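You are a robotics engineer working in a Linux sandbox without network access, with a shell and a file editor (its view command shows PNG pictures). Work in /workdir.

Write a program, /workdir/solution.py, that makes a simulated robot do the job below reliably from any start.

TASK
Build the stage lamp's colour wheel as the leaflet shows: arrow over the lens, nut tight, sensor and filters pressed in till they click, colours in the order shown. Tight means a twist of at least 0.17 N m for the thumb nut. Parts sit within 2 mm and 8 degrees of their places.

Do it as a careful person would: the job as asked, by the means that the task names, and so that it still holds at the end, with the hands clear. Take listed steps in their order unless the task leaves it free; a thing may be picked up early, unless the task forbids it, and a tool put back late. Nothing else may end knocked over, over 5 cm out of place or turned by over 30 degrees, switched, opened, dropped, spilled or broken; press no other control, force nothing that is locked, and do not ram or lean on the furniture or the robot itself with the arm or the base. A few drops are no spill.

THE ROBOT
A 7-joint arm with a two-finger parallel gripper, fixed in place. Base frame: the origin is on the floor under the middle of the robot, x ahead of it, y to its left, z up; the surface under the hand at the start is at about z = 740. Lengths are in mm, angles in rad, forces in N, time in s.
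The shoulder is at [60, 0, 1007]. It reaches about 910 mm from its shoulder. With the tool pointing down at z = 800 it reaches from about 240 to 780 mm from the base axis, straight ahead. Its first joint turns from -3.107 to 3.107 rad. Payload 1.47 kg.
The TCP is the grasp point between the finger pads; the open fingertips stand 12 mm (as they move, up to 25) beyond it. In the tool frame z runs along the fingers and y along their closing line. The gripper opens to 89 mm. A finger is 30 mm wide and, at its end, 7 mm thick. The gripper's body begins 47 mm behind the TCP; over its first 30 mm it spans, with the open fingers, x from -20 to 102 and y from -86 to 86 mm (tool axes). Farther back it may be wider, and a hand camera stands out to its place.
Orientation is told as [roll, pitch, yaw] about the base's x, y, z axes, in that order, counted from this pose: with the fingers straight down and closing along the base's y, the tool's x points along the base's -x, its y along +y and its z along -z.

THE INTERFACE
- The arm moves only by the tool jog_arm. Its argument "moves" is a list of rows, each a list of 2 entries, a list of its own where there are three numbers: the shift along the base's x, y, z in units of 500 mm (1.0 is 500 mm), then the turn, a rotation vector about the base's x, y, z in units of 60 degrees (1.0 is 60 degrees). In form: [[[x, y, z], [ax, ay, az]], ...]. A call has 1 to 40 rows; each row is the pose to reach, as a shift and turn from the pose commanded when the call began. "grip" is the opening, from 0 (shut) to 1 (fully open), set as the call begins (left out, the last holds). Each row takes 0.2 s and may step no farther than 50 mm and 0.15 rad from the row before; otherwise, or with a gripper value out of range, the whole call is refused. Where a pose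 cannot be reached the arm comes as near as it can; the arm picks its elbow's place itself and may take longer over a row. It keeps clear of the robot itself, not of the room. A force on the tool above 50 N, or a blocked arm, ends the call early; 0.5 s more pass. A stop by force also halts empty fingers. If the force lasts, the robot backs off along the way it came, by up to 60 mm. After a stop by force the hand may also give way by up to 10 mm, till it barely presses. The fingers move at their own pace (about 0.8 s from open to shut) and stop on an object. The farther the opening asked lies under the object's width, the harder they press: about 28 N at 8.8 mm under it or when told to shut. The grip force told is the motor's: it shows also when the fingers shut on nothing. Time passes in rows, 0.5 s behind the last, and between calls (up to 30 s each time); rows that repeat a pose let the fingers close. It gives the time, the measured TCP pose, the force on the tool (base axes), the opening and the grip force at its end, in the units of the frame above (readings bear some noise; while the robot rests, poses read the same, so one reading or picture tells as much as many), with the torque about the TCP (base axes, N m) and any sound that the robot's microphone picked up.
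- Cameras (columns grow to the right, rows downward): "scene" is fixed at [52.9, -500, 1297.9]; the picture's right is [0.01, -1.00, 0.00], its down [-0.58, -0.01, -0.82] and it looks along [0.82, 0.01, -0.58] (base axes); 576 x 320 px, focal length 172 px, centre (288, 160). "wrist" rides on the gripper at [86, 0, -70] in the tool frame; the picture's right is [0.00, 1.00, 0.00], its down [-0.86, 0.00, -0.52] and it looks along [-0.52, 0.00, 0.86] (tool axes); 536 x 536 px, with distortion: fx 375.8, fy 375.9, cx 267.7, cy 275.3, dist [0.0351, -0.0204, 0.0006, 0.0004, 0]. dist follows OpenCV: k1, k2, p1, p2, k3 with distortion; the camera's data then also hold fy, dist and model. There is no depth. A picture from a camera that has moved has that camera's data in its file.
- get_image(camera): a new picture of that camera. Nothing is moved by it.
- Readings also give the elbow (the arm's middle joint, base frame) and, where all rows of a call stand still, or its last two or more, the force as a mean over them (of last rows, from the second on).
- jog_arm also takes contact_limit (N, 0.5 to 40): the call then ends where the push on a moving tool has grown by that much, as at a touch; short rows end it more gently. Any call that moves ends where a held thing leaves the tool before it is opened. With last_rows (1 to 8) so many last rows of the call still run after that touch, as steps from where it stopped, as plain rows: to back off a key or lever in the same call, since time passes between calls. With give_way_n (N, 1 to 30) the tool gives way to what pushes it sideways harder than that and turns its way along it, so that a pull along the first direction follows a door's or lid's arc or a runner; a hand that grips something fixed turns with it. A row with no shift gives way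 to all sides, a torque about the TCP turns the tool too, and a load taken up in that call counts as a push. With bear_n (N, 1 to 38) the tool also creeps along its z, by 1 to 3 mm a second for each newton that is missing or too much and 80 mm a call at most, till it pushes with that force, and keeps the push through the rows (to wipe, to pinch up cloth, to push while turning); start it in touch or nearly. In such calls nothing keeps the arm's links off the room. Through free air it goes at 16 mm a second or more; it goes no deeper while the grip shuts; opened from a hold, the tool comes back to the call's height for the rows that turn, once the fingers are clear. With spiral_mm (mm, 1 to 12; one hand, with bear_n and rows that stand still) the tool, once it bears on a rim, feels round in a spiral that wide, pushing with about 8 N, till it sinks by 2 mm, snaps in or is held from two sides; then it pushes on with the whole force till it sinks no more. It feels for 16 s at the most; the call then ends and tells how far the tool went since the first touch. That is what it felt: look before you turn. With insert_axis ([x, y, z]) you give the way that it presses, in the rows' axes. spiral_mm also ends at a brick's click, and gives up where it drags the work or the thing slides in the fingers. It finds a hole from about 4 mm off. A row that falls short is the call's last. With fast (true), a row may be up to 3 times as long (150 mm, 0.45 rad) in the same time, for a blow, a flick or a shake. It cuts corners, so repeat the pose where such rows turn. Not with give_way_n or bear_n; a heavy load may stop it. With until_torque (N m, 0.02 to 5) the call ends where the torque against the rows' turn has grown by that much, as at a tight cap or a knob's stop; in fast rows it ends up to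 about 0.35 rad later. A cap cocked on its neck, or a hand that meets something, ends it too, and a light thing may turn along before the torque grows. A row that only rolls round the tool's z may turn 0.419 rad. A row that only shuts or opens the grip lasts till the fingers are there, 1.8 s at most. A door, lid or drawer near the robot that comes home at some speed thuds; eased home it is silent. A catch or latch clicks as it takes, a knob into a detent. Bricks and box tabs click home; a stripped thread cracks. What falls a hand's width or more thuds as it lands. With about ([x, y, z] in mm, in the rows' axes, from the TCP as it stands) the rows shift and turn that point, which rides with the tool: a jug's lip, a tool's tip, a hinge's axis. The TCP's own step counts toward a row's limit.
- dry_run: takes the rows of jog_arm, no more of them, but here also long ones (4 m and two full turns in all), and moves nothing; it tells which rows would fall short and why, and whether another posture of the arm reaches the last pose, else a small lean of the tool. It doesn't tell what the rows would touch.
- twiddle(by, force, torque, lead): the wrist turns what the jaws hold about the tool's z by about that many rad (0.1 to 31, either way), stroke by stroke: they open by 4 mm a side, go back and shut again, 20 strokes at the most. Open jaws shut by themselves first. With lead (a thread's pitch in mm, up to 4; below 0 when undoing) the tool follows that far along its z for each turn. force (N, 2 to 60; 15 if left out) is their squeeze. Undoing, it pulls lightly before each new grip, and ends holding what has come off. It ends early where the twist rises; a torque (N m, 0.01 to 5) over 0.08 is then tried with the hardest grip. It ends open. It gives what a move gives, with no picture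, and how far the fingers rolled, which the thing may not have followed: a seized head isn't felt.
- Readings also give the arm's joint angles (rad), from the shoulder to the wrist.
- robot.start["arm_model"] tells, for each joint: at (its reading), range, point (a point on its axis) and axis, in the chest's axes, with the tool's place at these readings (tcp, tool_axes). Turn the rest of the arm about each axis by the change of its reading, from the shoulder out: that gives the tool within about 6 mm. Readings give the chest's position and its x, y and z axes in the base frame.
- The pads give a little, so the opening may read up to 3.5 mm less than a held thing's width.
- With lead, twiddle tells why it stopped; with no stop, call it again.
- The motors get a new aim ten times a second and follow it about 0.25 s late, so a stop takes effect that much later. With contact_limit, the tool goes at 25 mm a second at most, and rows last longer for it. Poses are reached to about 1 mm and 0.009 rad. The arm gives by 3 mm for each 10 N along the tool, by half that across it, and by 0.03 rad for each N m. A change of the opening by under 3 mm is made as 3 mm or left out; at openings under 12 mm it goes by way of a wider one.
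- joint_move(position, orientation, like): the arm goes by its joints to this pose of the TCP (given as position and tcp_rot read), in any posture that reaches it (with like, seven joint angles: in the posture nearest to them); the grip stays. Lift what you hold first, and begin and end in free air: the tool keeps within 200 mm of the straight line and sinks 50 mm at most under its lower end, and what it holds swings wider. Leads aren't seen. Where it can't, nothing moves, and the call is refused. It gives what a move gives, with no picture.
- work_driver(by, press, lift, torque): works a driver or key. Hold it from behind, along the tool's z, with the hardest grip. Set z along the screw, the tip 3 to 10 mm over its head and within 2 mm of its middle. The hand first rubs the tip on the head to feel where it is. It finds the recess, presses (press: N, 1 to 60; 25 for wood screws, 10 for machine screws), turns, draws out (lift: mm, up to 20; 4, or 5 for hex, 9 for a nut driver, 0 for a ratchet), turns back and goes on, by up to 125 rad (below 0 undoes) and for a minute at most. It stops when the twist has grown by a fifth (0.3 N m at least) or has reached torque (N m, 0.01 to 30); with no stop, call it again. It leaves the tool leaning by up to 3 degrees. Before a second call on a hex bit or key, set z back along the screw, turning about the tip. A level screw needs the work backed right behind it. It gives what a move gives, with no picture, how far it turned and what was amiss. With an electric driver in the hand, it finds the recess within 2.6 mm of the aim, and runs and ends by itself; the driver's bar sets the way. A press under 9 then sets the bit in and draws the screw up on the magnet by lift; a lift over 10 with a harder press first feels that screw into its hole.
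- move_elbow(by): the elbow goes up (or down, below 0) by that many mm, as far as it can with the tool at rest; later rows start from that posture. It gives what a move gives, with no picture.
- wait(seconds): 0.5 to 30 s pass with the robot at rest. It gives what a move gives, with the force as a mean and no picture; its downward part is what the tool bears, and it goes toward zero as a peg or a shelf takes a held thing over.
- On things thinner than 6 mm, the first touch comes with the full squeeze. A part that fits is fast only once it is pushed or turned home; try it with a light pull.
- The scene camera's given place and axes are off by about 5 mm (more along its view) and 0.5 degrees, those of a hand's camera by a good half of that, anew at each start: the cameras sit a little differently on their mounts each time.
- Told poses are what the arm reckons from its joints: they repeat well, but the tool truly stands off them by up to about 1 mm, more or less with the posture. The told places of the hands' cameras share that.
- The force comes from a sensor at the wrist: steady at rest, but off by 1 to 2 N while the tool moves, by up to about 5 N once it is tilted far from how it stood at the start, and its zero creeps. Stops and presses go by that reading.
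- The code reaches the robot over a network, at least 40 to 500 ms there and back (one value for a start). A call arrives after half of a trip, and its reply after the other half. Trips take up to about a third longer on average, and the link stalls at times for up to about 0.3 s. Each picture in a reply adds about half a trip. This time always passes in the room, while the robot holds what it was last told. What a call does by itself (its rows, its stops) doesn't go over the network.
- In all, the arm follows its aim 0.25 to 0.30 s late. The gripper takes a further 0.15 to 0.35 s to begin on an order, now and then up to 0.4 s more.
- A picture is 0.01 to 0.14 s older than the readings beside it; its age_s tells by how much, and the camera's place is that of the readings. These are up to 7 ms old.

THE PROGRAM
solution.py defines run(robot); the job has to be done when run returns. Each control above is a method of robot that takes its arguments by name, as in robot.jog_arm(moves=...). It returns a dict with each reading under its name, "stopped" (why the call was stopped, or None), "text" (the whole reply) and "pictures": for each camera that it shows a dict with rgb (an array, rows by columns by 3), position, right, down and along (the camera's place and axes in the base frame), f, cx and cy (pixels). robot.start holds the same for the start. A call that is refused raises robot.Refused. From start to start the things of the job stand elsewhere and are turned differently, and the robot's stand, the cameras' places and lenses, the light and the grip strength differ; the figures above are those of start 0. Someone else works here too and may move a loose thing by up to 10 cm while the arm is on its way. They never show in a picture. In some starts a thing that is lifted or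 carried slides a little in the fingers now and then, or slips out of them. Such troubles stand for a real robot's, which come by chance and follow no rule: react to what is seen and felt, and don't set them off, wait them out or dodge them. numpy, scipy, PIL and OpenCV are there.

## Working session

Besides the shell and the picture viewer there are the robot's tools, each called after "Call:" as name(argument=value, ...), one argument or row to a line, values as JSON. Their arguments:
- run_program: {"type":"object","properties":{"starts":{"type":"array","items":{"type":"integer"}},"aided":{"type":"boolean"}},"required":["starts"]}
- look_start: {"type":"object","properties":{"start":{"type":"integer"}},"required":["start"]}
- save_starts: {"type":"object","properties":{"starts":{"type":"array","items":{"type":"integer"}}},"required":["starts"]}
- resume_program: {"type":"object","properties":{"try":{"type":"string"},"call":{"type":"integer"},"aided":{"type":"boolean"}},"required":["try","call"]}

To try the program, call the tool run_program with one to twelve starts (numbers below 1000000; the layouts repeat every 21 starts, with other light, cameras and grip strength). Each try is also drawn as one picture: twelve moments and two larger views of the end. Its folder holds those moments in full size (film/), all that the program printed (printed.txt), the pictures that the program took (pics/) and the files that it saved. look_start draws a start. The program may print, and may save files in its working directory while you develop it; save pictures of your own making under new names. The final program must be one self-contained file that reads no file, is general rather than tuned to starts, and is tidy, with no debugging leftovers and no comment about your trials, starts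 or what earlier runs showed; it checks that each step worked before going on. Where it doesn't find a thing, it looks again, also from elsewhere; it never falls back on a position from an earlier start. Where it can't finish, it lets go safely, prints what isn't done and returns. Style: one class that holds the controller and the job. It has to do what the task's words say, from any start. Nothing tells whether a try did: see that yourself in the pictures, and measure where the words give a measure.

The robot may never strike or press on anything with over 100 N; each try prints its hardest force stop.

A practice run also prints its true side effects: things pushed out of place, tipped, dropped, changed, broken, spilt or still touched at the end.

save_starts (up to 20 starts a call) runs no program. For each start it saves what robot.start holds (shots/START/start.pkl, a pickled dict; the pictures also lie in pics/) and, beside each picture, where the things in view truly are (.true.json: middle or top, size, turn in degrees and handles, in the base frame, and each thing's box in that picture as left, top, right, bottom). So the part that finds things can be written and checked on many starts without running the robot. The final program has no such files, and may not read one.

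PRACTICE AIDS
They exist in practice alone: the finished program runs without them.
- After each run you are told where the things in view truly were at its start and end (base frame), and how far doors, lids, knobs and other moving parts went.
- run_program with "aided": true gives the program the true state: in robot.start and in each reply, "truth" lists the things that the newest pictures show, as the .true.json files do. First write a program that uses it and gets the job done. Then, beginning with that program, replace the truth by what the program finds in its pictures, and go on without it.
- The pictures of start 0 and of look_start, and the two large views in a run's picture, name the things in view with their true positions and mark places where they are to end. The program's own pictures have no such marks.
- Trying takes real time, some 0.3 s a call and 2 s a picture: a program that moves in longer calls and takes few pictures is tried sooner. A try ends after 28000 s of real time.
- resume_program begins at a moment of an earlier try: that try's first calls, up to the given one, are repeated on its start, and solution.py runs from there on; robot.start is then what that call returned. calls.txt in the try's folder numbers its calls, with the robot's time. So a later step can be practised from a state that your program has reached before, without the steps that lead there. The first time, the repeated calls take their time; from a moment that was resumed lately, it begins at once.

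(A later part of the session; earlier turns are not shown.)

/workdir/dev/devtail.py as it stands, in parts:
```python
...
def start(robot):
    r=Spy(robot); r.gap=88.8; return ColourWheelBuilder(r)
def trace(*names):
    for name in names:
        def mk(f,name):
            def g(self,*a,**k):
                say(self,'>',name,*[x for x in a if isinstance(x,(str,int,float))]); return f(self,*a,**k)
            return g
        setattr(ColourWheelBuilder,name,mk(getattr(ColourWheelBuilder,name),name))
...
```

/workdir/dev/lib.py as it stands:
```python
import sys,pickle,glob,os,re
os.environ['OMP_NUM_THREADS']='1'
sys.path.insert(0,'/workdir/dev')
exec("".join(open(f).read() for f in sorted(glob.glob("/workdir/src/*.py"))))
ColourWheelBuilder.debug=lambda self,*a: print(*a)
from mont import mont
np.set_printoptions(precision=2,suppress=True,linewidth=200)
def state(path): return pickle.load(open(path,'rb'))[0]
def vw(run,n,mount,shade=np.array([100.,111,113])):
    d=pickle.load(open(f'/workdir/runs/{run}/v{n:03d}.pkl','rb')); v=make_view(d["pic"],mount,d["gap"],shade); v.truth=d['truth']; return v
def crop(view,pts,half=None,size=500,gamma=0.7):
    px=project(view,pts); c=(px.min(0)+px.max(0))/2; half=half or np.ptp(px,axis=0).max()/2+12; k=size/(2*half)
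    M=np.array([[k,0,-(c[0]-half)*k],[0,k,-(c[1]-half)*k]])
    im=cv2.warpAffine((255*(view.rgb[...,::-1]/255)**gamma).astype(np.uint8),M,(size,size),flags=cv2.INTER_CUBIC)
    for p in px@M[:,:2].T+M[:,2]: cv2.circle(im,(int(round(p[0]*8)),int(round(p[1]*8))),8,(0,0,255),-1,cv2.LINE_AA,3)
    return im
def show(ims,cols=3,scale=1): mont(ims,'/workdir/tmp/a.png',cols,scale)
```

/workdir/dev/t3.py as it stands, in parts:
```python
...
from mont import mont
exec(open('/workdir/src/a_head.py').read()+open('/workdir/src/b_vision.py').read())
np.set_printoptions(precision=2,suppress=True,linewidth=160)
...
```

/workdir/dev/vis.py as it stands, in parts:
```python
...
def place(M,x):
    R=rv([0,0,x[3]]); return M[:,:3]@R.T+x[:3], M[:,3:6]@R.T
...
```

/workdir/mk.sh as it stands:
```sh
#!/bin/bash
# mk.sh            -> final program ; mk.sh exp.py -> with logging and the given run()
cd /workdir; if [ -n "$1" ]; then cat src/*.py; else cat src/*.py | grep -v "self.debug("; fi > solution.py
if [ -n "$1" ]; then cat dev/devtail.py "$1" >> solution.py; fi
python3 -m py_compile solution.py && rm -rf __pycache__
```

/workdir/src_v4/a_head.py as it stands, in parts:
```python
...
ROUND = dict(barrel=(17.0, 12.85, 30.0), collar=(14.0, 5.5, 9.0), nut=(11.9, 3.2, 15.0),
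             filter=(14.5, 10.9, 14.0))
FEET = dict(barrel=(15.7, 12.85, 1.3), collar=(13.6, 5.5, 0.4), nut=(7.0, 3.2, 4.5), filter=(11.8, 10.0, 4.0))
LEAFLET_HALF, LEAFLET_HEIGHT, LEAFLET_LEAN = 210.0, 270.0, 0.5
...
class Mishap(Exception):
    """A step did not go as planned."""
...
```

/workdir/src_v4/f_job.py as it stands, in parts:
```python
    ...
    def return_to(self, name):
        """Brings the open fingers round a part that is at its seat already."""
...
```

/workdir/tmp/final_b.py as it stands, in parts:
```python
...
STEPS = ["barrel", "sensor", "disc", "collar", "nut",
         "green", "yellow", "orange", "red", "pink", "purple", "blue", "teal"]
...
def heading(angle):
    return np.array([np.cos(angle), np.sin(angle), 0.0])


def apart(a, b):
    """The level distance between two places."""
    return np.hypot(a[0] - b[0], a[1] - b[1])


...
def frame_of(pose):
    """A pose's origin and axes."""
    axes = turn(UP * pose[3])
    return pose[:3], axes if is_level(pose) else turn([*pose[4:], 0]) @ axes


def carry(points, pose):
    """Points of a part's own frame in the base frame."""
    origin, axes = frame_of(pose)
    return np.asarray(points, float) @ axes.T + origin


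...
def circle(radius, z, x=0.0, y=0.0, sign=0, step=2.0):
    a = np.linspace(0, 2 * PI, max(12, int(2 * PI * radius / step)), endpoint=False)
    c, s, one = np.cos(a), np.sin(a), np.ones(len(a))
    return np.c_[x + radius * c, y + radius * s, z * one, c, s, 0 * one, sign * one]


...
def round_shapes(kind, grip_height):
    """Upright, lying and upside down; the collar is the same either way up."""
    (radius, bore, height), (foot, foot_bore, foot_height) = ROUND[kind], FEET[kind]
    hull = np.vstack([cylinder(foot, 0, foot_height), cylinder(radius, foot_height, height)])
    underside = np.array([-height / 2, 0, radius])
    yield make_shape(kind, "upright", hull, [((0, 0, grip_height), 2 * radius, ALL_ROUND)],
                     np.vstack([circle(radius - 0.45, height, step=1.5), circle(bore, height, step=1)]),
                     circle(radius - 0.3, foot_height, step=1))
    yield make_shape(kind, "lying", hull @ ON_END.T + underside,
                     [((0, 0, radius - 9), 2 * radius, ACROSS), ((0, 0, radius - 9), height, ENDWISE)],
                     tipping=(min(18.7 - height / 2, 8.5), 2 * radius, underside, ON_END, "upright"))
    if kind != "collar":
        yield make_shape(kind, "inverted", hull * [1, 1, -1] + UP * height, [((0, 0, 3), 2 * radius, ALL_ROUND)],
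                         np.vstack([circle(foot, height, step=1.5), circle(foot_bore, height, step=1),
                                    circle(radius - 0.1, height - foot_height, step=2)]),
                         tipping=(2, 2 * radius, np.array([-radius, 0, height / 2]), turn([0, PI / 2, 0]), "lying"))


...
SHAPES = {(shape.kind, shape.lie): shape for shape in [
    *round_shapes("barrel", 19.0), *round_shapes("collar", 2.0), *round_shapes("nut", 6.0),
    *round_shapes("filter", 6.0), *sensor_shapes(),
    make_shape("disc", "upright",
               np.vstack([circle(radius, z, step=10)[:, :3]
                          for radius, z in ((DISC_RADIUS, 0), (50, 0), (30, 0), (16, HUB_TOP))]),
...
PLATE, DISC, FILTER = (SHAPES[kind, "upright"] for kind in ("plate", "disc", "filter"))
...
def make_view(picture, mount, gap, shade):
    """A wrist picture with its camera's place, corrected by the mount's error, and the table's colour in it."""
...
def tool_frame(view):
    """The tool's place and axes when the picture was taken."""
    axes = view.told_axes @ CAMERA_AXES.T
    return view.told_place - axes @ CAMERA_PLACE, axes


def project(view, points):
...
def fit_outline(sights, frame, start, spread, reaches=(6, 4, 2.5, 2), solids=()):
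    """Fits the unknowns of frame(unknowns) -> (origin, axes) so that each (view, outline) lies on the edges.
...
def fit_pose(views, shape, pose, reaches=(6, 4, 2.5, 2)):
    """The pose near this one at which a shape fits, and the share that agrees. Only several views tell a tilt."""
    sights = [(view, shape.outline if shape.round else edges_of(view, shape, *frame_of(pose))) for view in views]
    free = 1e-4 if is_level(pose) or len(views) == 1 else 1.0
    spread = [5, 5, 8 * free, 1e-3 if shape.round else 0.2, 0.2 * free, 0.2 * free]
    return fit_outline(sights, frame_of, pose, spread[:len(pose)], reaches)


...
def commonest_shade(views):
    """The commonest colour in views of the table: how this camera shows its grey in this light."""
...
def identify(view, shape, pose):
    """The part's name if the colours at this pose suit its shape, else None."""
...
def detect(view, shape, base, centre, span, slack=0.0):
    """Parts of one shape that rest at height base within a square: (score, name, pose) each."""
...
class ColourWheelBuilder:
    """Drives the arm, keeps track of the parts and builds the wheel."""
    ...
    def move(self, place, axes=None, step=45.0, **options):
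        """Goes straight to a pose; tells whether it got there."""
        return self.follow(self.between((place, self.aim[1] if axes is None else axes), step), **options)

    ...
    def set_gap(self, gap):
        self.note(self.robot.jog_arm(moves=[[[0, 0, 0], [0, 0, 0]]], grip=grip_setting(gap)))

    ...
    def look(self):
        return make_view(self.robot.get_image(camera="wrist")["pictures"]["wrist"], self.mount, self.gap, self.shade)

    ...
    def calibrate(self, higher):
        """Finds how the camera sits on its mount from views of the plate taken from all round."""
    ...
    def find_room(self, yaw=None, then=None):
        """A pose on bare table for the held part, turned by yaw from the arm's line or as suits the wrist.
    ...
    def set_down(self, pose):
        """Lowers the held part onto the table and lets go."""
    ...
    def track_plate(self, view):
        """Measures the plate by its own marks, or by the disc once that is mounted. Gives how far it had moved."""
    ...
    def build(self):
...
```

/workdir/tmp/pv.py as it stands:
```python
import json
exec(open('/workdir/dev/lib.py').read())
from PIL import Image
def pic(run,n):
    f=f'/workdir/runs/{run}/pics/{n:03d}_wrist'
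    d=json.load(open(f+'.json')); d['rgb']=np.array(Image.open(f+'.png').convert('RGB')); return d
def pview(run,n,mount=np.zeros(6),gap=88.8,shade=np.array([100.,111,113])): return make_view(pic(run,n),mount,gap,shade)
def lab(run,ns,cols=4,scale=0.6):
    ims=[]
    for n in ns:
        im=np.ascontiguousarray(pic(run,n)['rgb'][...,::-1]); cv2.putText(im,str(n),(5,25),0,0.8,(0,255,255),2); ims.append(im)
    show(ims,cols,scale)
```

```bash
cd /workdir && cat > tmp/c10.py <<'EOF'
exec(open('/workdir/tmp/pv.py').read())
COL,NUT=SHAPES['collar','upright'],SHAPES['nut','upright']
def load(r):
    ns=[int(os.path.basename(f)[:3]) for f in sorted(glob.glob(f'/workdir/runs/{r}/pics/*_wrist.png'))][1:]
    b=ColourWheelBuilder.__new__(ColourWheelBuilder); b.shade=commonest_shade([pview(r,n) for n in ns[:4]])
    b.table=740.; b.mount=np.zeros(6); b.shoulder=np.array([60.,0,1007]); b.fitted=[]; b.shapes={'collar':COL,'nut':NUT}; b.travel=lambda *a,**k:None
    z={n:json.load(open(f'/workdir/runs/{r}/pics/{n:03d}_wrist.json'))['position'] for n in ns}
    cal=[n for n in ns if z[n][2]<1060][:4]
    v=pview(r,cal[0],shade=b.shade); dist=(740-v.place[2])/v.axes[2,2]
    b.poses={'plate':detect(v,PLATE,740.,v.place+v.axes[:,2]*dist,480)[0][2]}
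    it=iter(cal); b.look=lambda:pview(r,next(it),shade=b.shade)
    ok=b.calibrate(0); return b,[n for n in ns if n>cal[-1]],z,ok
def views_at_shaft(r):
    b,ns,z,ok=load(r)
    if not ok: return b,[]
    c=b.poses['plate'].copy(); out=[]
    for n in ns:
        if z[n][2]>1010 or apart(z[n],c)>125: continue
        v=pview(r,n,b.mount,shade=b.shade); p,a=tool_frame(v)
        if apart(p,c)<16:
            v=pview(r,n,b.mount,gap=28 if p[2]<860 else 70 if p[2]>900 else 26,shade=b.shade); out.append((n,p,v))
    return b,out
if __name__=='__main__':
  allv={}
  for d in sorted(glob.glob('/workdir/runs/039*')+glob.glob('/workdir/runs/04*_start*')):
    r=os.path.basename(d); b,vs=views_at_shaft(r); c=b.poses['plate'].copy(); b.fitted=['disc']; out=[]; started=False
    allv[r]=(b.mount,b.shade,c,[(n,p,v.gap) for n,p,v in vs])
    for n,p,v in vs:
        started|=p[2]<860
        if not started: continue
        try: b.track_plate(v)
        except Mishap: out.append('%d:notrack'%n); continue
        seat=b.seat('collar'); nut,sn=fit_pose([v],NUT,b.seat('nut'))
        if sn>0.7 and identify(v,NUT,nut): out.append('NUT(%.1f,%.1f)'%tuple((nut-seat)[:2])); continue
        pose,s=fit_pose([v],COL,seat); out.append('%s(%.1f,%.1f)[%.2f]'%('H' if p[2]<860 else 'c' if p[2]>900 else 'n',*(pose-seat)[:2],s))
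    print(r[4:],' '.join(out),'disc-plate (%.1f,%.1f)'%tuple((b.poses['plate']-c)[:2]))
  pickle.dump(allv,open('/workdir/tmp/collar.pkl','wb'))
EOF
python3 tmp/c10.py 2>&1
```

```text
calibrate [ 581.89 -164.19  740.      4.7    -0.04    1.25   -3.52    0.71   -0.17    1.87] [0.91 0.93 0.88 0.96]
base [ 582.25 -163.6   795.2     4.69] 0.7
base [ 582.25 -163.56  795.2     4.69] 0.76
base [ 582.3  -163.79  795.2     4.69] 0.76
base [ 582.53 -163.71  795.2     4.69] 0.79
start20 H(-0.2,-0.4)[0.82] c(-0.1,-0.4)[0.91] n(-0.0,-0.3)[0.82] NUT(-0.8,-0.6) disc-plate (0.6,0.5)
calibrate [507.09 159.21 740.     3.39  -0.51  -0.23  -0.74   1.7    1.57   0.58] [0.88 0.99 0.86 0.95]
base [506.89 159.59 795.2    3.4 ] 0.85
base [506.97 159.74 795.2    3.4 ] 0.8
base [507.25 159.63 795.2    3.4 ] 0.8
base [507.08 160.06 795.2    3.4 ] 0.79
start54 H(-0.3,0.2)[0.88] c(-0.3,0.0)[0.90] n(-0.3,0.2)[0.92] NUT(-0.4,-0.8) disc-plate (-0.0,0.8)
calibrate [467.04 182.32 740.    -0.01   0.23  -1.03  -3.52  -2.04   1.03  -1.19] [0.91 0.88 0.88 0.88]
base [467.83 181.72 795.2   -0.02] 0.87
base [467.7  181.86 795.2   -0.02] 0.9
base [467.81 182.01 795.2   -0.02] 0.87
base [467.39 181.94 795.2   -0.02] 0.83
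base [467.46 182.01 795.2   -0.02] 0.86
start55 H(0.8,0.3)[0.93] H(-0.7,-0.3)[0.93] c(-0.3,-0.0)[0.89] n(-0.4,-0.0)[0.90] NUT(-0.9,0.2) disc-plate (0.4,-0.3)
calibrate [588.5  216.83 740.     4.63  -0.99   0.35  -2.17  -3.2   -0.58   3.68] [0.91 0.92 0.88 0.96]
base [586.78 217.31 795.2    4.62] 0.88
base [586.72 217.13 795.2    4.62] 0.92
base [587.01 217.89 795.2    4.62] 0.8
base [586.77 217.4  795.2    4.62] 0.82
base [587.18 217.93 795.2    4.62] 0.8
start58 H(0.9,0.4)[0.86] H(-0.1,-0.5)[0.90] c(-0.0,-0.6)[0.89] n(-0.1,-0.4)[0.89] NUT(-0.1,-0.7) disc-plate (-1.3,1.1)
calibrate [613.68 193.08 740.     3.16   0.18   3.08  -2.97  -1.94  -2.15  -0.15] [0.91 0.97 0.87 0.91]
base [613.67 193.54 795.2    3.16] 0.95
base [613.52 193.5  795.2    3.16] 0.88
base [613.27 193.67 795.2    3.16] 0.87
base [613.38 193.61 795.2    3.16] 0.86
start63 H(0.2,0.3)[0.94] c(0.2,0.3)[0.88] n(0.2,0.3)[0.90] NUT(0.1,-0.7) disc-plate (-0.3,0.5)
calibrate [619.94  16.1  740.     4.88   1.22  -1.66   0.1    2.76   1.49   2.52] [0.9  0.94 0.93 0.96]
base [619.72  15.3  795.2    4.87] 0.81
base [619.61  15.52 795.2    4.87] 0.81
base [620.11  14.76 795.2    4.88] 0.62
base [619.64  15.13 795.2    4.87] 0.79
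start64 H(0.1,-0.4)[0.93] c(0.3,-0.4)[0.90] n(0.2,-0.2)[0.87] NUT(0.1,0.5) disc-plate (-0.3,-1.0)
calibrate [574.48  98.71 740.     4.61   1.41   3.15  -5.57   0.21   0.6    3.39] [0.91 0.92 0.86 0.93]
base [574.83  98.42 795.2    4.6 ] 0.89
base [574.82  98.61 795.2    4.6 ] 0.85
base [574.71  98.9  795.2    4.6 ] 0.86
base [574.94  98.75 795.2    4.6 ] 0.86
start65 H(0.2,0.4)[0.92] c(-0.5,-0.1)[0.88] n(-0.6,-0.1)[0.88] NUT(-0.8,-0.2) disc-plate (0.5,0.0)
calibrate [382.56  68.87 740.     5.35  -1.46   1.64   2.55  -0.64  -1.28   0.44] [0.9  0.93 0.9  0.94]
base [382.17  69.13 795.2    5.36] 0.81
base [382.29  69.14 795.2    5.36] 0.88
base [382.36  69.   795.2    5.36] 0.84
base [381.78  69.17 795.2    5.35] 0.83
start66 H(-0.1,0.4)[0.94] c(0.2,0.5)[0.91] n(0.1,0.4)[0.84] NUT(0.2,-0.3) disc-plate (-0.8,0.3)
calibrate [465.61 171.15 740.     1.12   2.82   3.93  -2.08  -0.83  -1.81  -2.94] [0.94 0.93 0.91 0.92]
base [465.59 171.08 795.2    1.13] 0.93
base [465.45 171.18 795.2    1.13] 0.87
base [465.27 170.93 795.2    1.13] 0.87
base [465.34 170.81 795.2    1.13] 0.8
start67 H(0.6,0.4)[0.96] c(0.8,0.4)[0.90] n(0.8,0.4)[0.90] NUT(0.2,0.2) disc-plate (-0.3,-0.3)
calibrate [409.17 195.37 740.     4.63  -0.17   2.11   1.22  -2.37   0.18   3.19] [0.92 0.93 0.86 0.95]
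base [409.73 195.26 795.2    4.63] 0.88
base [409.6  195.24 795.2    4.63] 0.9
base [409.66 195.34 795.2    4.63] 0.84
base [409.84 195.36 795.2    4.63] 0.88
base [409.59 195.37 795.2    4.63] 0.85
start68 H(0.7,-1.0)[0.86] H(-0.3,-0.5)[0.96] c(-0.1,-0.5)[0.89] n(-0.1,-0.5)[0.91] NUT(-0.8,-0.1) disc-plate (0.4,0.0)
calibrate [591.05 158.34 740.     1.47   0.63   3.16  -0.35  -1.49  -1.67   0.35] [0.95 0.94 0.89 0.94]
base [590.8  158.17 795.2    1.46] 0.92
base [590.56 157.94 795.2    1.46] 0.86
base [590.5  158.16 795.2    1.46] 0.87
base [590.49 158.02 795.2    1.47] 0.79
start69 H(0.6,-0.2)[0.93] c(0.7,-0.2)[0.90] n(0.7,-0.2)[0.83] NUT(0.0,0.4) disc-plate (-0.6,-0.3)
calibrate [534.47 199.79 740.     4.71   1.5    2.67   0.27   0.78  -1.52  -1.95] [0.91 0.97 0.86 0.95]
base [533.88 200.51 795.2    4.71] 0.88
base [533.85 200.39 795.2    4.71] 0.82
base [533.88 200.45 795.2    4.71] 0.9
base [533.78 200.54 795.2    4.71] 0.86
base [533.95 200.48 795.2    4.71] 0.83
base [533.75 200.56 795.2    4.71] 0.87
start70 H(0.3,0.9)[0.91] H(-0.7,0.4)[0.91] H(0.8,-0.2)[0.91] c(0.9,0.0)[0.89] n(0.8,0.0)[0.91] NUT(0.2,-0.6) disc-plate (-0.7,0.8)
calibrate [527.23 292.22 740.     3.36   1.71  -1.12  -4.63   0.96   0.16  -3.1 ] [0.93 0.96 0.84 0.89]
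base [527.6  291.74 795.2    3.36] 0.95
base [527.56 291.81 795.2    3.36] 0.93
base [527.19 292.03 795.2    3.36] 0.86
base [527.53 292.04 795.2    3.36] 0.85
base [527.54 292.16 795.2    3.36] 0.85
start71 H(1.1,0.3)[0.92] H(0.1,0.0)[0.93] c(0.1,0.0)[0.88] n(0.0,0.1)[0.90] NUT(-0.2,0.3) disc-plate (0.3,-0.1)
calibrate [422.33  -7.16 740.     1.52   0.62  -0.29  -0.69  -4.73  -1.52  -3.78] [0.87 0.94 0.87 0.94]
base [422.21  -6.55 795.2    1.53] 0.81
base [422.69  -6.57 795.2    1.53] 0.83
base [422.44  -6.77 795.2    1.53] 0.8
base [422.46  -6.68 795.2    1.53] 0.75
start72 H(0.2,-0.4)[0.87] c(0.3,-0.5)[0.94] n(0.2,-0.4)[0.83] NUT(-0.7,-0.3) disc-plate (0.1,0.5)
calibrate [553.29 202.8  740.     2.83   0.86   2.13   1.65   0.57  -1.37   2.16] [0.88 0.97 0.86 0.89]
base [553.61 202.65 795.2    2.83] 0.72
base [553.67 202.9  795.2    2.83] 0.89
base [553.76 202.73 795.2    2.83] 0.85
base [553.74 202.96 795.2    2.83] 0.9
start73 H(0.2,-0.3)[0.92] c(0.6,-0.3)[0.91] n(0.5,-0.4)[0.92] NUT(-0.7,-0.5) disc-plate (0.5,0.2)
calibrate [540.99  68.57 740.     0.13  -0.95   0.01  -1.42   3.38  -1.98   0.91] [0.94 0.81 0.87 0.92]
base [540.61  67.43 795.2    0.14] 0.88
base [540.71  67.69 795.2    0.14] 0.84
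base [540.32  67.85 795.2    0.14] 0.86
base [540.5   67.83 795.2    0.14] 0.88
base [540.32  67.81 795.2    0.14] 0.83
start74 H(0.0,-1.3)[0.92] H(-0.7,0.0)[0.90] c(-0.3,0.0)[0.88] n(-0.4,0.0)[0.79] NUT(0.2,0.5) disc-plate (-0.7,-0.8)
calibrate [506.22 158.25 740.     3.39   1.43   0.09  -1.94  -1.03  -0.09  -0.65] [0.92 0.96 0.88 0.91]
base [506.17 157.61 795.2    3.4 ] 0.86
base [506.   157.53 795.2    3.4 ] 0.92
base [506.05 157.8  795.2    3.4 ] 0.86
base [506.12 157.79 795.2    3.4 ] 0.87
base [506.21 157.37 795.2    3.4 ] 0.87
start75 H(-0.1,-1.0)[0.94] H(0.0,0.1)[0.92] c(0.2,0.1)[0.92] n(0.2,0.0)[0.87] NUT(-0.3,0.5) disc-plate (-0.0,-0.9)
Traceback (most recent call last):
  File "/workdir/tmp/c10.py", line 26, in <module>
    r=os.path.basename(d); b,vs=views_at_shaft(r); c=b.poses['plate'].copy(); b.fitted=['disc']; out=[]; started=False
                                ~~~~~~~~~~~~~~^^^
  File "/workdir/tmp/c10.py", line 14, in views_at_shaft
    b,ns,z,ok=load(r)
              ~~~~^^^
  File "/workdir/tmp/c10.py", line 10, in load
    b.poses={'plate':detect(v,PLATE,740.,v.place+v.axes[:,2]*dist,480)[0][2]}
                     ~~~~~~~~~~~~~~~~~~~~~~~~~~~~~~~~~~~~~~~~~~~~~~~~~^^^
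IndexError: list index out of range
```

```bash
cd /workdir && cat >> tmp/pv.py <<'EOF'
ColourWheelBuilder.debug=lambda self,*a: None
EOF
cat > tmp/c11.py <<'EOF'
__name__='x'; exec(open('/workdir/tmp/c10.py').read())
r='049_start1061'; b,ns,z,ok=load(r)
sel=[n for n in ns if 210<n<312]; print(sel); ims=[]
for n in sel:
    v=pview(r,n,b.mount,shade=b.shade,gap=40); p,a=tool_frame(v); dist=(740-v.place[2])/v.axes[2,2]; c=v.place+v.axes[:,2]*dist
    best={}
    for lie in ('upright','inverted','lying'):
        sh=SHAPES['nut',lie]; h=[x for x in detect(v,sh,740.,c,min(1.5*dist,400),0.1) if x[1]=='nut']
        if h: q,s=fit_pose([v],sh,max(h,key=lambda x:x[0])[2]); best[lie]=(s,q,sh)
    print(n,p.round(),{k:(round(s,2),q[:2].round()) for k,(s,q,_) in best.items()})
    if best and len(ims)<15:
        s,q,sh=max(best.values(),key=lambda f:f[0]); px=project(v,carry(sh.hull,q)); cc=(px.min(0)+px.max(0))/2; half=np.ptp(px,axis=0).max()/2+10; k=200/(2*half)
        im=cv2.warpAffine(np.ascontiguousarray(v.rgb[...,::-1]),np.array([[k,0,-(cc[0]-half)*k],[0,k,-(cc[1]-half)*k]]),(200,200),flags=cv2.INTER_CUBIC); cv2.putText(im,str(n),(5,22),0,0.7,(0,0,255),2); ims.append(im)
show(ims,6,1)
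EOF
python3 tmp/c11.py | cut -c1-220
```

```text
[213, 225, 229, 237, 239, 241, 245, 248, 252, 255, 278, 280, 282, 286, 288, 290, 292, 296, 298, 300, 302, 304, 306, 310]
213 [747. 178. 839.] {'upright': (np.float64(1.0), array([760., 182.])), 'inverted': (np.float64(0.58), array([759., 182.])), 'lying': (np.float64(0.51), array([762., 182.]))}
225 [631. 219. 841.] {'upright': (np.float64(1.0), array([631., 219.])), 'inverted': (np.float64(0.47), array([629., 218.])), 'lying': (np.float64(0.51), array([630., 218.]))}
229 [632. 218. 771.] {'upright': (np.float64(1.0), array([631., 218.])), 'inverted': (np.float64(0.59), array([627., 216.])), 'lying': (np.float64(0.45), array([631., 217.]))}
237 [556. 257. 880.] {'upright': (np.float64(0.82), array([642., 206.])), 'inverted': (np.float64(0.91), array([643., 205.])), 'lying': (np.float64(0.7), array([719., 231.]))}
239 [586. 187. 880.] {'upright': (np.float64(0.93), array([643., 205.])), 'inverted': (np.float64(0.88), array([644., 205.])), 'lying': (np.float64(0.68), array([722., 231.]))}
241 [606. 116. 880.] {'upright': (np.float64(0.85), array([644., 204.])), 'inverted': (np.float64(0.91), array([644., 205.])), 'lying': (np.float64(0.49), array([723., 236.]))}
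245 [644. 205. 838.] {'upright': (np.float64(0.78), array([647., 205.])), 'inverted': (np.float64(0.72), array([645., 205.])), 'lying': (np.float64(0.62), array([651., 206.]))}
248 [647. 205. 841.] {'upright': (np.float64(0.81), array([647., 205.])), 'inverted': (np.float64(0.66), array([645., 205.])), 'lying': (np.float64(0.59), array([650., 208.]))}
252 [647. 206. 771.] {'upright': (np.float64(0.51), array([647., 206.])), 'inverted': (np.float64(0.69), array([644., 204.])), 'lying': (np.float64(0.31), array([647., 202.]))}
255 [533.  67. 883.] {'upright': (np.float64(0.42), array([416.,  50.])), 'inverted': (np.float64(0.41), array([419.,  50.])), 'lying': (np.float64(0.65), array([413.,  52.]))}
278 [512. -11. 880.] {'inverted': (np.float64(0.49), array([541., 112.])), 'lying': (np.float64(0.57), array([548., 111.]))}
280 [508.  64. 880.] {'upright': (np.float64(0.69), array([543.,  71.])), 'inverted': (np.float64(0.79), array([542.,  71.]))}
282 [491. 136. 880.] {'upright': (np.float64(0.63), array([552.,  31.])), 'inverted': (np.float64(0.44), array([552.,  26.])), 'lying': (np.float64(0.46), array([557.,  32.]))}
286 [ 387.  404. 1076.] {'lying': (np.float64(0.69), array([325., 578.]))}
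288 [ 537.  207. 1075.] {'lying': (np.float64(0.88), array([720., 235.]))}
290 [ 579.  -37. 1075.] {'lying': (np.float64(0.88), array([826., 192.]))}
292 [ 503. -272. 1075.] {'lying': (np.float64(0.54), array([ 444., -507.]))}
296 [773. 100. 880.] {'lying': (np.float64(0.4), array([823., 190.]))}
298 [759. 173. 880.] {'lying': (np.float64(0.39), array([823., 187.]))}
300 [737. 246. 880.] {'lying': (np.float64(0.64), array([824., 191.]))}
302 [243. 574. 881.] {'lying': (np.float64(0.55), array([298., 599.]))}
304 [310. 546. 880.] {'lying': (np.float64(0.44), array([322., 670.]))}
306 [378. 511. 880.] {'lying': (np.float64(0.38), array([319., 583.]))}
310 [541.  70. 921.] {'inverted': (np.float64(0.56), array([506.,  91.])), 'lying': (np.float64(0.68), array([510.,  97.]))}
```

View /workdir/tmp/a.png

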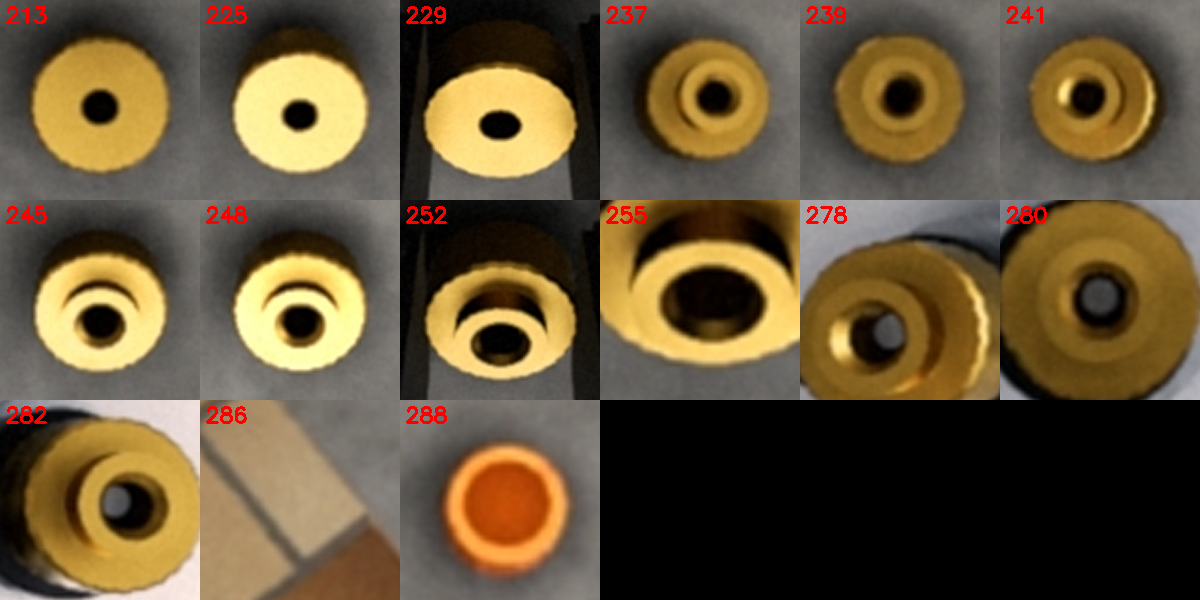

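```bash
cd /workdir && cat > tmp/c12.py <<'EOF'
__name__='x'; exec(open('/workdir/tmp/c10.py').read())
r='049_start1061'; b,ns,z,ok=load(r)
V={n:pview(r,n,b.mount,shade=b.shade,gap=40 if n>243 and n!=252 else 24 if n==252 else 88) for n in (237,239,241,245,248,252)}
res=[]
for foot in (6.6,6.8,7.0,7.2):
  for bore in (3.2,4.0,4.2,4.4,4.6,4.8):
    for fh in (4.5,5.0,5.5):
     for R in (11.5,11.8):
        sh=SimpleNamespace(round=True,outline=np.vstack([circle(foot,15,step=1.5),circle(bore,15,step=1),circle(R,15-fh,step=2)]))
        s=[fit_pose([v],sh,np.array([644.5,205,740,0]),(8,6,4,2.5,2))[1] for v in V.values()]
        res.append((np.mean(s),foot,bore,fh,R,np.round(s,2)))
for x in sorted(res,key=lambda x:-x[0])[:8]: print(x)
print([x for x in res if x[1:5]==(7.0,3.2,4.5,11.8)],[x for x in res if x[1:5]==(7.0,4.4,4.5,11.8)])
EOF
python3 tmp/c12.py | sed 's/np.float64//g'; grep -n "def centre_collar" -A 13 src/f_job.py; grep -n "def insert" -A 34 src/f_job.py
```

```text
((0.8881048387096775), 7.0, 4.4, 4.5, 11.8, array([0.94, 0.92, 0.96, 0.85, 0.85, 0.81]))
((0.8870560547710741), 7.2, 4.6, 5.0, 11.8, array([0.95, 0.93, 0.96, 0.83, 0.84, 0.82]))
((0.8858024691358025), 7.0, 4.6, 4.5, 11.8, array([0.93, 0.93, 0.95, 0.85, 0.85, 0.81]))
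((0.8831806717111377), 7.0, 4.6, 4.5, 11.5, array([0.94, 0.92, 0.86, 0.85, 0.83, 0.9 ]))
((0.8826992753623188), 7.0, 4.4, 4.5, 11.5, array([0.92, 0.9 , 0.86, 0.85, 0.83, 0.94]))
((0.8822563698450224), 7.2, 4.4, 4.5, 11.8, array([0.93, 0.91, 0.96, 0.84, 0.84, 0.81]))
((0.881518817204301), 7.0, 4.4, 5.0, 11.8, array([0.92, 0.91, 0.94, 0.84, 0.84, 0.84]))
((0.8815147625160461), 7.2, 4.6, 4.5, 11.8, array([0.92, 0.92, 0.96, 0.85, 0.84, 0.8 ]))
[((0.7813794201975152), 7.0, 3.2, 4.5, 11.8, array([0.93, 0.87, 0.91, 0.7 , 0.65, 0.63]))] [((0.8881048387096775), 7.0, 4.4, 4.5, 11.8, array([0.94, 0.92, 0.96, 0.85, 0.85, 0.81]))]
187:    def centre_collar(self):
188-        """The collar has play on the shaft; shifts it until it shows in the middle."""
189-        self.set_gap(2 * ROUND["collar"][0] - 10)
190-        for _ in range(4):
191-            view = self.look()
192-            self.track_plate(view)
193-            seat = self.seat("collar")
194-            pose, share = fit_pose([view], self.shapes["collar"], seat)
195-            self.debug("centre", pose - seat, round(share, 2))
196-            if share < 0.45 or apart(pose, seat) < 0.8:
197-                return
198-            self.move(self.aim[0] + (seat - pose)[:3])
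199-
200-    def withstands(self, torque):
128:    def insert(self, name):
129-        """Lowers the held part onto its seat."""
130-        seat = self.seat(name)[2] - self.table
131-        on_shaft = name in ("disc", "collar", "nut")
132-        entry = SHAFT_TOP if on_shaft else dict(barrel=RING_TOP, sensor=SOCKET_TOP).get(name, FLANGE_TOP + DISC_TOP)
133-        over, near = UP * ((150 if name == "disc" else 112) - seat), UP * (entry + 6 - seat)
134-        # The nut comes to rest on its thread, and the sensor and the filters on their catches.
135-        short = 7.0 if name == "nut" else 2.4 if name == "sensor" or name in WHEEL else 1.5
136-        self.memorise_held()
137-        for _ in range(3):
138-            place, axes = self.tool_for(self.seat_for(name, self.held.grip))
139-            self.travel(place + over - axes[:, 0] * (95 if name == "disc" else 10), axes)
140-            view = self.look()
141-            self.measure_slide(view)
142-            if self.track_plate(view) > 8:
143-                continue
144-            place, axes = self.tool_for(self.seat_for(name, self.held.grip))
145-            self.move(place + over, axes)
146-            self.move(place + near)
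147-            self.settle(place + near)
148-            for limit, enough in ((3, short - 0.5), (6, short)):
149-                self.move_to_height(place[2] - 3, step=1.5, contact_limit=limit)
150-                self.debug("touch", name, self.place - place)
151-                if self.place[2] - place[2] <= enough:
152-                    return
153-            self.nudge([0, 0, 0], 5, bear_n=6, spiral_mm=3)
154-            self.move(self.place, axes)
155-            self.debug("spiral", self.place - place, self.stopped)
156-            if self.place[2] - place[2] <= short:
157-                return
158-            self.move(place + over)
159-        raise Mishap(f"the {name} does not go into its place")
160-
161-    def press(self, name):
162-        """Presses a part from above, harder and harder, until it clicks."""
```

```bash
cd /workdir && python3 - <<'EOF'
def sub(f,a,b):
    s=open(f).read(); assert s.count(a)==1,(f,a,s.count(a)); open(f,'w').write(s.replace(a,b))
sub('src/a_head.py','nut=(7.0, 3.2, 4.5)','nut=(7.0, 4.4, 4.5)')
sub('src/f_job.py','''    def centre_collar(self):
        """The collar has play on the shaft; shifts it until it shows in the middle."""
        self.set_gap(2 * ROUND["collar"][0] - 10)
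        for _ in range(4):
            view = self.look()
            self.track_plate(view)
            seat = self.seat("collar")
            pose, share = fit_pose([view], self.shapes["collar"], seat)
            self.debug("centre", pose - seat, round(share, 2))
            if share < 0.45 or apart(pose, seat) < 0.8:
                return
            self.move(self.aim[0] + (seat - pose)[:3])
''','''    def collar_offset(self, view):
        """The collar has play on the shaft; gives how far it shows off the middle."""
        seat = self.seat("collar")
        pose, share = fit_pose([view], self.shapes["collar"], seat, (10, 6, 4, 2.5, 2))
        self.debug("collar offset", pose - seat, round(share, 2))
        return (pose - seat)[:3] * (share > 0.45)

    def centre_collar(self):
        """Grips the collar on the shaft and shifts it to the middle."""
        self.set_gap(2 * ROUND["collar"][0] - 10)
        for _ in range(4):
            view = self.look()
            self.track_plate(view)
            offset = self.collar_offset(view)
            if np.linalg.norm(offset) < 0.8:
                return
            self.move(self.aim[0] - offset)
''')
sub('src/f_job.py','''            if self.track_plate(view) > 8:
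                continue
''','''            if self.track_plate(view) > 8:
                continue
            if name == "nut" and np.linalg.norm(self.collar_offset(view)) > 1.4:
                self.set_down(self.find_room())
                self.return_to("collar")
                self.centre_collar()
                raise Mishap("the collar had shifted on the shaft")
''')
EOF
cat > tmp/c13.py <<'EOF'
__name__='x'; exec(open('/workdir/tmp/c10.py').read())
r='049_start1061'; b,ns,z,ok=load(r)
vs=[pview(r,n,b.mount,shade=b.shade) for n in (237,239,241)]
for lie in ('upright','inverted'):
    sh=SHAPES['nut',lie]; p=fit_pose(vs,sh,np.array([644,205,740.,0]),(8,5))[0]; print(lie,fit_pose(vs,sh,p,(3,2)),[identify(v,sh,p) for v in vs])
# upright nuts must stay upright; collar offsets before the nut in all runs
allv=[]
for d in sorted(glob.glob('/workdir/runs/039*')+glob.glob('/workdir/runs/04*_start*')):
    r=os.path.basename(d)
    try: b,vs=views_at_shaft(r)
    except IndexError: continue
    b.fitted=['disc','collar']; out=[]; started=False
    for n,p,v in vs:
        started|=p[2]<860
        if not started or not 870<p[2]<900: continue
        b.track_plate(v); out.append('%.1f'%np.linalg.norm(b.collar_offset(v)))
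    allv.append(r[9:]+':'+'/'.join(out))
print(' '.join(allv))
cases=pickle.load(open('/workdir/tmp/cases.pkl','rb')); D=[]
for tag,p,gap,mount,shade,items in cases:
    for name,pose in items:
        if name=='nut' and 'start' in tag and np.linalg.norm(np.array(p['position'])-pose[:3])<260:
            v=make_view(p,mount,gap,shade); D.append([fit_pose([v],SHAPES['nut',l],pose)[1] for l in ('upright','inverted')])
D=np.array(D); print(len(D),'upright minus inverted',np.percentile(D[:,0]-D[:,1],[0,10,50,100]))
EOF
python3 tmp/c13.py
```

```text
upright (array([643.26, 204.74, 740.  ,  -0.  ]), np.float64(0.746268656716418)) ['nut', 'nut', 'nut']
inverted (array([643.8 , 205.05, 740.  ,   0.  ]), np.float64(0.9408602150537635)) ['nut', 'nut', 'nut']
20:0.3 54:0.3 55:0.4 58:0.4 63:0.4 64:0.3 65:0.6 66:0.4 67:0.9 68:0.5 69:0.8 70:0.8 71:0.1 72:0.4 73:0.7 74:0.4 75:0.2 77:0.1 78:0.6 80:0.3 81:0.5 82:0.9 83:0.0 1023:0.3 1037:0.2 1042:0.7 1054:0.9 1061:0.7/2.1 1082:0.5 1083:0.5 1132:0.9 1152:1.0 72:0.3
9 upright minus inverted [0.5  0.5  0.52 0.59]
```

```bash
cd /workdir && cat > dev/x6.py <<'EOF'
trace('fit','bring_near','set_down','tip_up','search','return_to','centre_collar')
del STEPS[5:]
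_centre=ColourWheelBuilder.centre_collar
def _off(self):
    _centre(self)
    if not hasattr(self,'spoilt'):
        self.spoilt=True
        for _ in range(4):
            view=self.look(); self.track_plate(view); off=self.collar_offset(view)
            if np.linalg.norm(off)>1.7: break
            self.move(self.aim[0]+1.1*heading(self.poses['plate'][3]*3))
ColourWheelBuilder.centre_collar=_off
ColourWheelBuilder.inspect=lambda self:[]
def run(robot):
    start(robot).build()
EOF
./mk.sh dev/x6.py && echo built
```

```text
built
```

Call:
run_program(
  starts=[71,75,82],
  aided=true,
)

```text
start 71: the program ran to its end; ended at 492 s after 223 calls; force stops 0; side effects: none; picture: runs/050_start71/film.png
truly, at the start (base frame, mm): motor plate middle [516.0, 280.0, 786.0], turned -167.0 degrees; lens barrel middle [556.0, -48.0, 755.0], turned -117.0 degrees; wheel disc middle [727.0, 420.0, 749.0], turned -92.0 degrees; clamp collar middle [687.0, 73.0, 744.0], turned 104.0 degrees; wheel sensor middle [419.0, 47.0, 747.0], turned 90.0 degrees; thumb nut middle [453.0, 130.0, 747.0], turned 114.0 degrees; red filter middle [632.0, 145.0, 747.0], turned 144.0 degrees; orange filter middle [396.0, 511.0, 747.0], turned 57.0 degrees; yellow filter middle [568.0, 38.0, 747.0], turned -144.0 degrees; green filter middle [624.0, 539.0, 747.0], turned 33.0 degrees; teal filter middle [712.0, 222.0, 747.0], turned -149.0 degrees; blue filter middle [706.0, 153.0, 747.0], turned 88.0 degrees; purple filter middle [605.0, -248.0, 747.0], turned 106.0 degrees; pink filter middle [604.0, 425.0, 747.0], turned 40.0 degrees
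truly, at the end (base frame, mm): motor plate middle [516.0, 280.0, 786.0], turned -167.0 degrees; lens barrel middle [539.0, 241.0, 764.0], turned -4.0 degrees; wheel disc middle [528.0, 293.0, 804.0], turned -168.0 degrees; clamp collar middle [528.0, 293.0, 817.0], turned 126.0 degrees; wheel sensor middle [438.0, 273.0, 776.0], turned -167.0 degrees; thumb nut middle [527.0, 293.0, 829.0], turned 108.0 degrees; red filter middle [632.0, 145.0, 747.0], turned 144.0 degrees; yellow filter middle [568.0, 38.0, 747.0], turned -144.0 degrees; teal filter middle [712.0, 222.0, 747.0], turned -149.0 degrees; blue filter middle [706.0, 153.0, 747.0], turned 88.0 degrees; purple filter middle [605.0, -248.0, 747.0], turned 106.0 degrees; leaflet middle [909.0, 160.0, 873.0], turned -90.0 degrees
Trouble: the collar had shifted on the shaft.
The colour wheel is built.

start 75: the program ran to its end; ended at 572 s after 241 calls; force stops 0; side effects: none; picture: runs/050_start75/film.png
truly, at the start (base frame, mm): motor plate middle [496.0, 146.0, 786.0], turned -165.0 degrees; lens barrel middle [705.0, 243.0, 755.0], turned 10.0 degrees; wheel disc middle [729.0, 442.0, 749.0], turned -82.0 degrees; clamp collar middle [717.0, -98.0, 744.0], turned 160.0 degrees; wheel sensor middle [527.0, -9.0, 747.0], turned -165.0 degrees; thumb nut middle [649.0, 204.0, 747.0], turned -173.0 degrees; red filter middle [606.0, -155.0, 747.0], turned 44.0 degrees; orange filter middle [570.0, 405.0, 747.0], turned -137.0 degrees; yellow filter middle [448.0, -157.0, 747.0], turned -113.0 degrees; green filter middle [658.0, 53.0, 747.0], turned 143.0 degrees; teal filter middle [525.0, 349.0, 747.0], turned -11.0 degrees; blue filter middle [655.0, -25.0, 747.0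], turned -178.0 degrees; purple filter middle [459.0, -37.0, 747.0], turned -78.0 degrees; pink filter middle [377.0, 485.0, 747.0], turned -63.0 degrees
truly, at the end (base frame, mm): motor plate middle [496.0, 146.0, 786.0], turned -165.0 degrees; lens barrel middle [519.0, 108.0, 764.0], turned -86.0 degrees; wheel disc middle [506.0, 159.0, 804.0], turned -166.0 degrees; clamp collar middle [506.0, 159.0, 817.0], turned -171.0 degrees; wheel sensor middle [417.0, 136.0, 776.0], turned -165.0 degrees; thumb nut middle [506.0, 159.0, 829.0], turned 165.0 degrees; red filter middle [606.0, -155.0, 747.0], turned 44.0 degrees; yellow filter middle [448.0, -157.0, 747.0], turned -113.0 degrees; green filter middle [658.0, 53.0, 747.0], turned 143.0 degrees; blue filter middle [655.0, -25.0, 747.0], turned -178.0 degrees; purple filter middle [459.0, -37.0, 747.0], turned -78.0 degrees; leaflet middle [909.0, 110.0, 873.0], turned -90.0 degrees
Trouble: the collar had shifted on the shaft.
The colour wheel is built.

start 82: the program ran to its end; ended at 459 s after 214 calls; force stops 0; side effects: none; picture: runs/050_start82/film.png
truly, at the start (base frame, mm): motor plate middle [653.0, -5.0, 786.0], turned 18.0 degrees; lens barrel middle [757.0, -164.0, 755.0], turned -12.0 degrees; wheel disc middle [651.0, 435.0, 749.0], turned -12.0 degrees; clamp collar middle [449.0, -82.0, 744.0], turned -63.0 degrees; wheel sensor middle [589.0, -292.0, 747.0], turned -175.0 degrees; thumb nut middle [653.0, 130.0, 747.0], turned 86.0 degrees; red filter middle [663.0, -202.0, 747.0], turned -123.0 degrees; orange filter middle [562.0, 251.0, 747.0], turned 147.0 degrees; yellow filter middle [532.0, -140.0, 747.0], turned 14.0 degrees; green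 filter middle [678.0, 206.0, 747.0], turned -154.0 degrees; teal filter middle [632.0, 314.0, 747.0], turned -138.0 degrees; purple filter middle [492.0, -222.0, 747.0], turned -44.0 degrees; pink filter middle [488.0, 254.0, 747.0], turned -180.0 degrees
truly, at the end (base frame, mm): motor plate middle [653.0, -4.0, 786.0], turned 18.0 degrees; lens barrel middle [627.0, 30.0, 764.0], turned -74.0 degrees; wheel disc middle [644.0, -18.0, 804.0], turned 18.0 degrees; clamp collar middle [644.0, -16.0, 817.0], turned -54.0 degrees; wheel sensor middle [731.0, 10.0, 776.0], turned 18.0 degrees; thumb nut middle [643.0, -18.0, 829.0], turned 59.0 degrees; orange filter middle [562.0, 251.0, 747.0], turned 147.0 degrees; yellow filter middle [532.0, -140.0, 747.0], turned 14.0 degrees; green filter middle [678.0, 206.0, 747.0], turned -154.0 degrees; teal filter middle [632.0, 314.0, 747.0], turned -138.0 degrees; purple filter middle [492.0, -222.0, 747.0], turned -44.0 degrees; pink filter middle [488.0, 254.0, 747.0], turned -180.0 degrees; leaflet middle [917.0, 29.0, 873.0], turned -90.0 degrees
The colour wheel is built.
```

```bash
cd /workdir && ./mk.sh && for d in $(ls -d runs/050_*); do echo == $d; grep -E "collar offset|> (fit|return_to|centre|set_down)" $d/log.txt | sed -n '4,40p' | cut -c1-90; done
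```

```text
== runs/050_start71
#72 127s > set_down
#106 178s > fit disc 0
#113 193s > set_down
#138 233s > fit collar 0
#154 255s > centre_collar
#156 256s collar offset [ 0.66  0.2  -0.    0.  ] 0.9
#157 256s collar offset [ 0.65  0.18 -0.    0.  ] 0.92
#159 257s collar offset [-0.51 -0.12 -0.    0.  ] 0.94
#161 258s collar offset [-1.1  -1.34 -0.    0.  ] 0.86
#165 262s > fit nut 0
#175 273s collar offset [-0.87 -1.14 -0.   -0.  ] 0.83
#175 273s > set_down
#181 283s > return_to collar
#186 289s > centre_collar
#188 290s collar offset [-1.19 -0.87 -0.    0.  ] 0.95
#190 291s collar offset [-0.26 -0.64 -0.    0.  ] 0.92
#192 294s > fit nut 1
#209 318s collar offset [-0.37  0.2  -0.    0.  ] 0.92
== runs/050_start75
#72 130s > set_down
#111 191s > fit disc 0
#117 208s > set_down
#142 248s > fit collar 0
#157 274s > centre_collar
#159 275s collar offset [ 0.58  0.46 -0.    0.  ] 0.93
#160 275s collar offset [ 0.59  0.47 -0.    0.  ] 0.93
#162 276s collar offset [-0.44 -0.58 -0.    0.  ] 0.94
#164 278s collar offset [-1.35 -1.03 -0.    0.  ] 0.93
#166 279s collar offset [-1.42 -1.03 -0.    0.  ] 0.93
#170 284s > fit nut 0
#180 296s collar offset [-1.05 -1.08  0.   -0.  ] 0.77
#180 296s > set_down
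#185 305s > return_to collar
#190 311s > centre_collar
#192 313s collar offset [-1.35 -0.69 -0.    0.  ] 0.9
#194 314s collar offset [-0.27  0.3  -0.    0.  ] 0.92
#196 317s > fit nut 1
#213 345s collar offset [-0.17  0.29  0.   -0.  ] 0.82
== runs/050_start82
#68 118s > set_down
#81 136s > set_down
#119 185s > fit disc 0
#125 200s > set_down
#152 240s > fit collar 0
#168 261s > centre_collar
#170 262s collar offset [ 0.82 -0.31 -0.    0.  ] 0.94
#172 263s collar offset [-0.63 -0.13 -0.    0.  ] 0.96
#173 263s collar offset [-0.59 -0.13 -0.    0.  ] 0.94
#175 264s collar offset [ 0.34  0.55 -0.    0.  ] 0.91
#177 265s collar offset [ 0.15  1.18  0.   -0.  ] 0.94
#179 266s collar offset [ 0.16  1.18  0.   -0.  ] 0.93
#184 271s > fit nut 0
#196 283s collar offset [ 0.37  1.1   0.   -0.  ] 0.8
```

```bash
cd /workdir && sed -i 's/np.linalg.norm(self.collar_offset(view)) > 1.4/np.linalg.norm(self.collar_offset(view)) > 1.2/' src/f_job.py && ./mk.sh && cat > tmp/c14.py <<'EOF'
__name__='x'; exec(open('/workdir/tmp/c10.py').read())
rows=[]
for d in sorted(sum((glob.glob('/workdir/runs/'+a) for a in sys.argv[1:]),[])):
    r=os.path.basename(d)
    try: b,vs=views_at_shaft(r)
    except IndexError: continue
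    b.fitted=['disc','collar']; pre=post=None; started=False
    for n,p,v in vs:
        started|=p[2]<860
        if not started or p[2]<870: continue
        b.track_plate(v); seat=b.seat('collar')
        if p[2]<900: pre=b.collar_offset(v); continue
        nut,sn=fit_pose([v],NUT,b.seat('nut'))
        if pre is not None and sn>0.7 and identify(v,NUT,nut):
            cam=v.place-seat[:3]; ring=circle(13.55,9,step=.7); low=circle(13.7,.4,step=.7); ax=frame_of(seat)[1]
            low=low[(low[:,3:6]@ax.T)[:,:2]@cam[:2]>0.3*np.linalg.norm(cam[:2])]
            solid=(carry(NUT.hull*[1.04,1.04,1],nut)-seat[:3])@ax
            col,s=fit_outline([(v,np.vstack([ring,low]))],frame_of,seat+np.r_[pre,0],[3,3,1e-3,1e-3],(4,3,2.5,2),[solid])
            post=((col-seat)[:2],(col-nut)[:2],s)
    if post: rows.append('%s:%.1f>%.1f/%.1f'%(r[9:],np.linalg.norm(pre),np.linalg.norm(post[0]),np.linalg.norm(post[1])))
print('start: before > after (to disc) / after (to nut)'); print('  '.join(rows))
EOF
python3 tmp/c14.py '039*' '04*_start*' '050*'
```

```text
start: before > after (to disc) / after (to nut)
20:0.3>0.4/0.9  54:0.3>0.4/0.9  55:0.4>0.2/0.8  58:0.4>0.5/0.3  63:0.4>2.1/2.0  64:0.2>0.6/1.0  65:0.6>0.4/0.5  66:0.4>1.0/1.2  67:0.9>1.2/1.0  68:0.5>0.5/1.0  69:0.8>1.0/1.1  70:0.8>1.1/1.1  71:0.1>0.3/0.5  72:0.4>0.9/1.5  73:0.7>1.1/1.9  74:0.4>0.3/0.6  75:0.2>0.5/1.0  77:0.1>0.2/1.1  78:0.6>0.4/0.9  80:0.3>0.6/1.1  81:0.5>0.8/0.4  82:0.9>1.2/1.7  83:0.0>0.4/0.9  1023:0.3>0.6/0.3  1037:0.2>0.8/0.5  1042:0.7>0.9/0.8  1054:0.9>1.1/1.9  1061:2.1>2.1/1.9  1082:0.5>0.5/0.5  1083:0.5>0.5/1.1  1132:0.9>0.4/0.7  1152:1.0>1.1/1.0  72:0.3>0.2/1.1  71:0.4>0.3/0.4  75:0.3>0.5/0.2  82:1.1>1.5/2.2
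```

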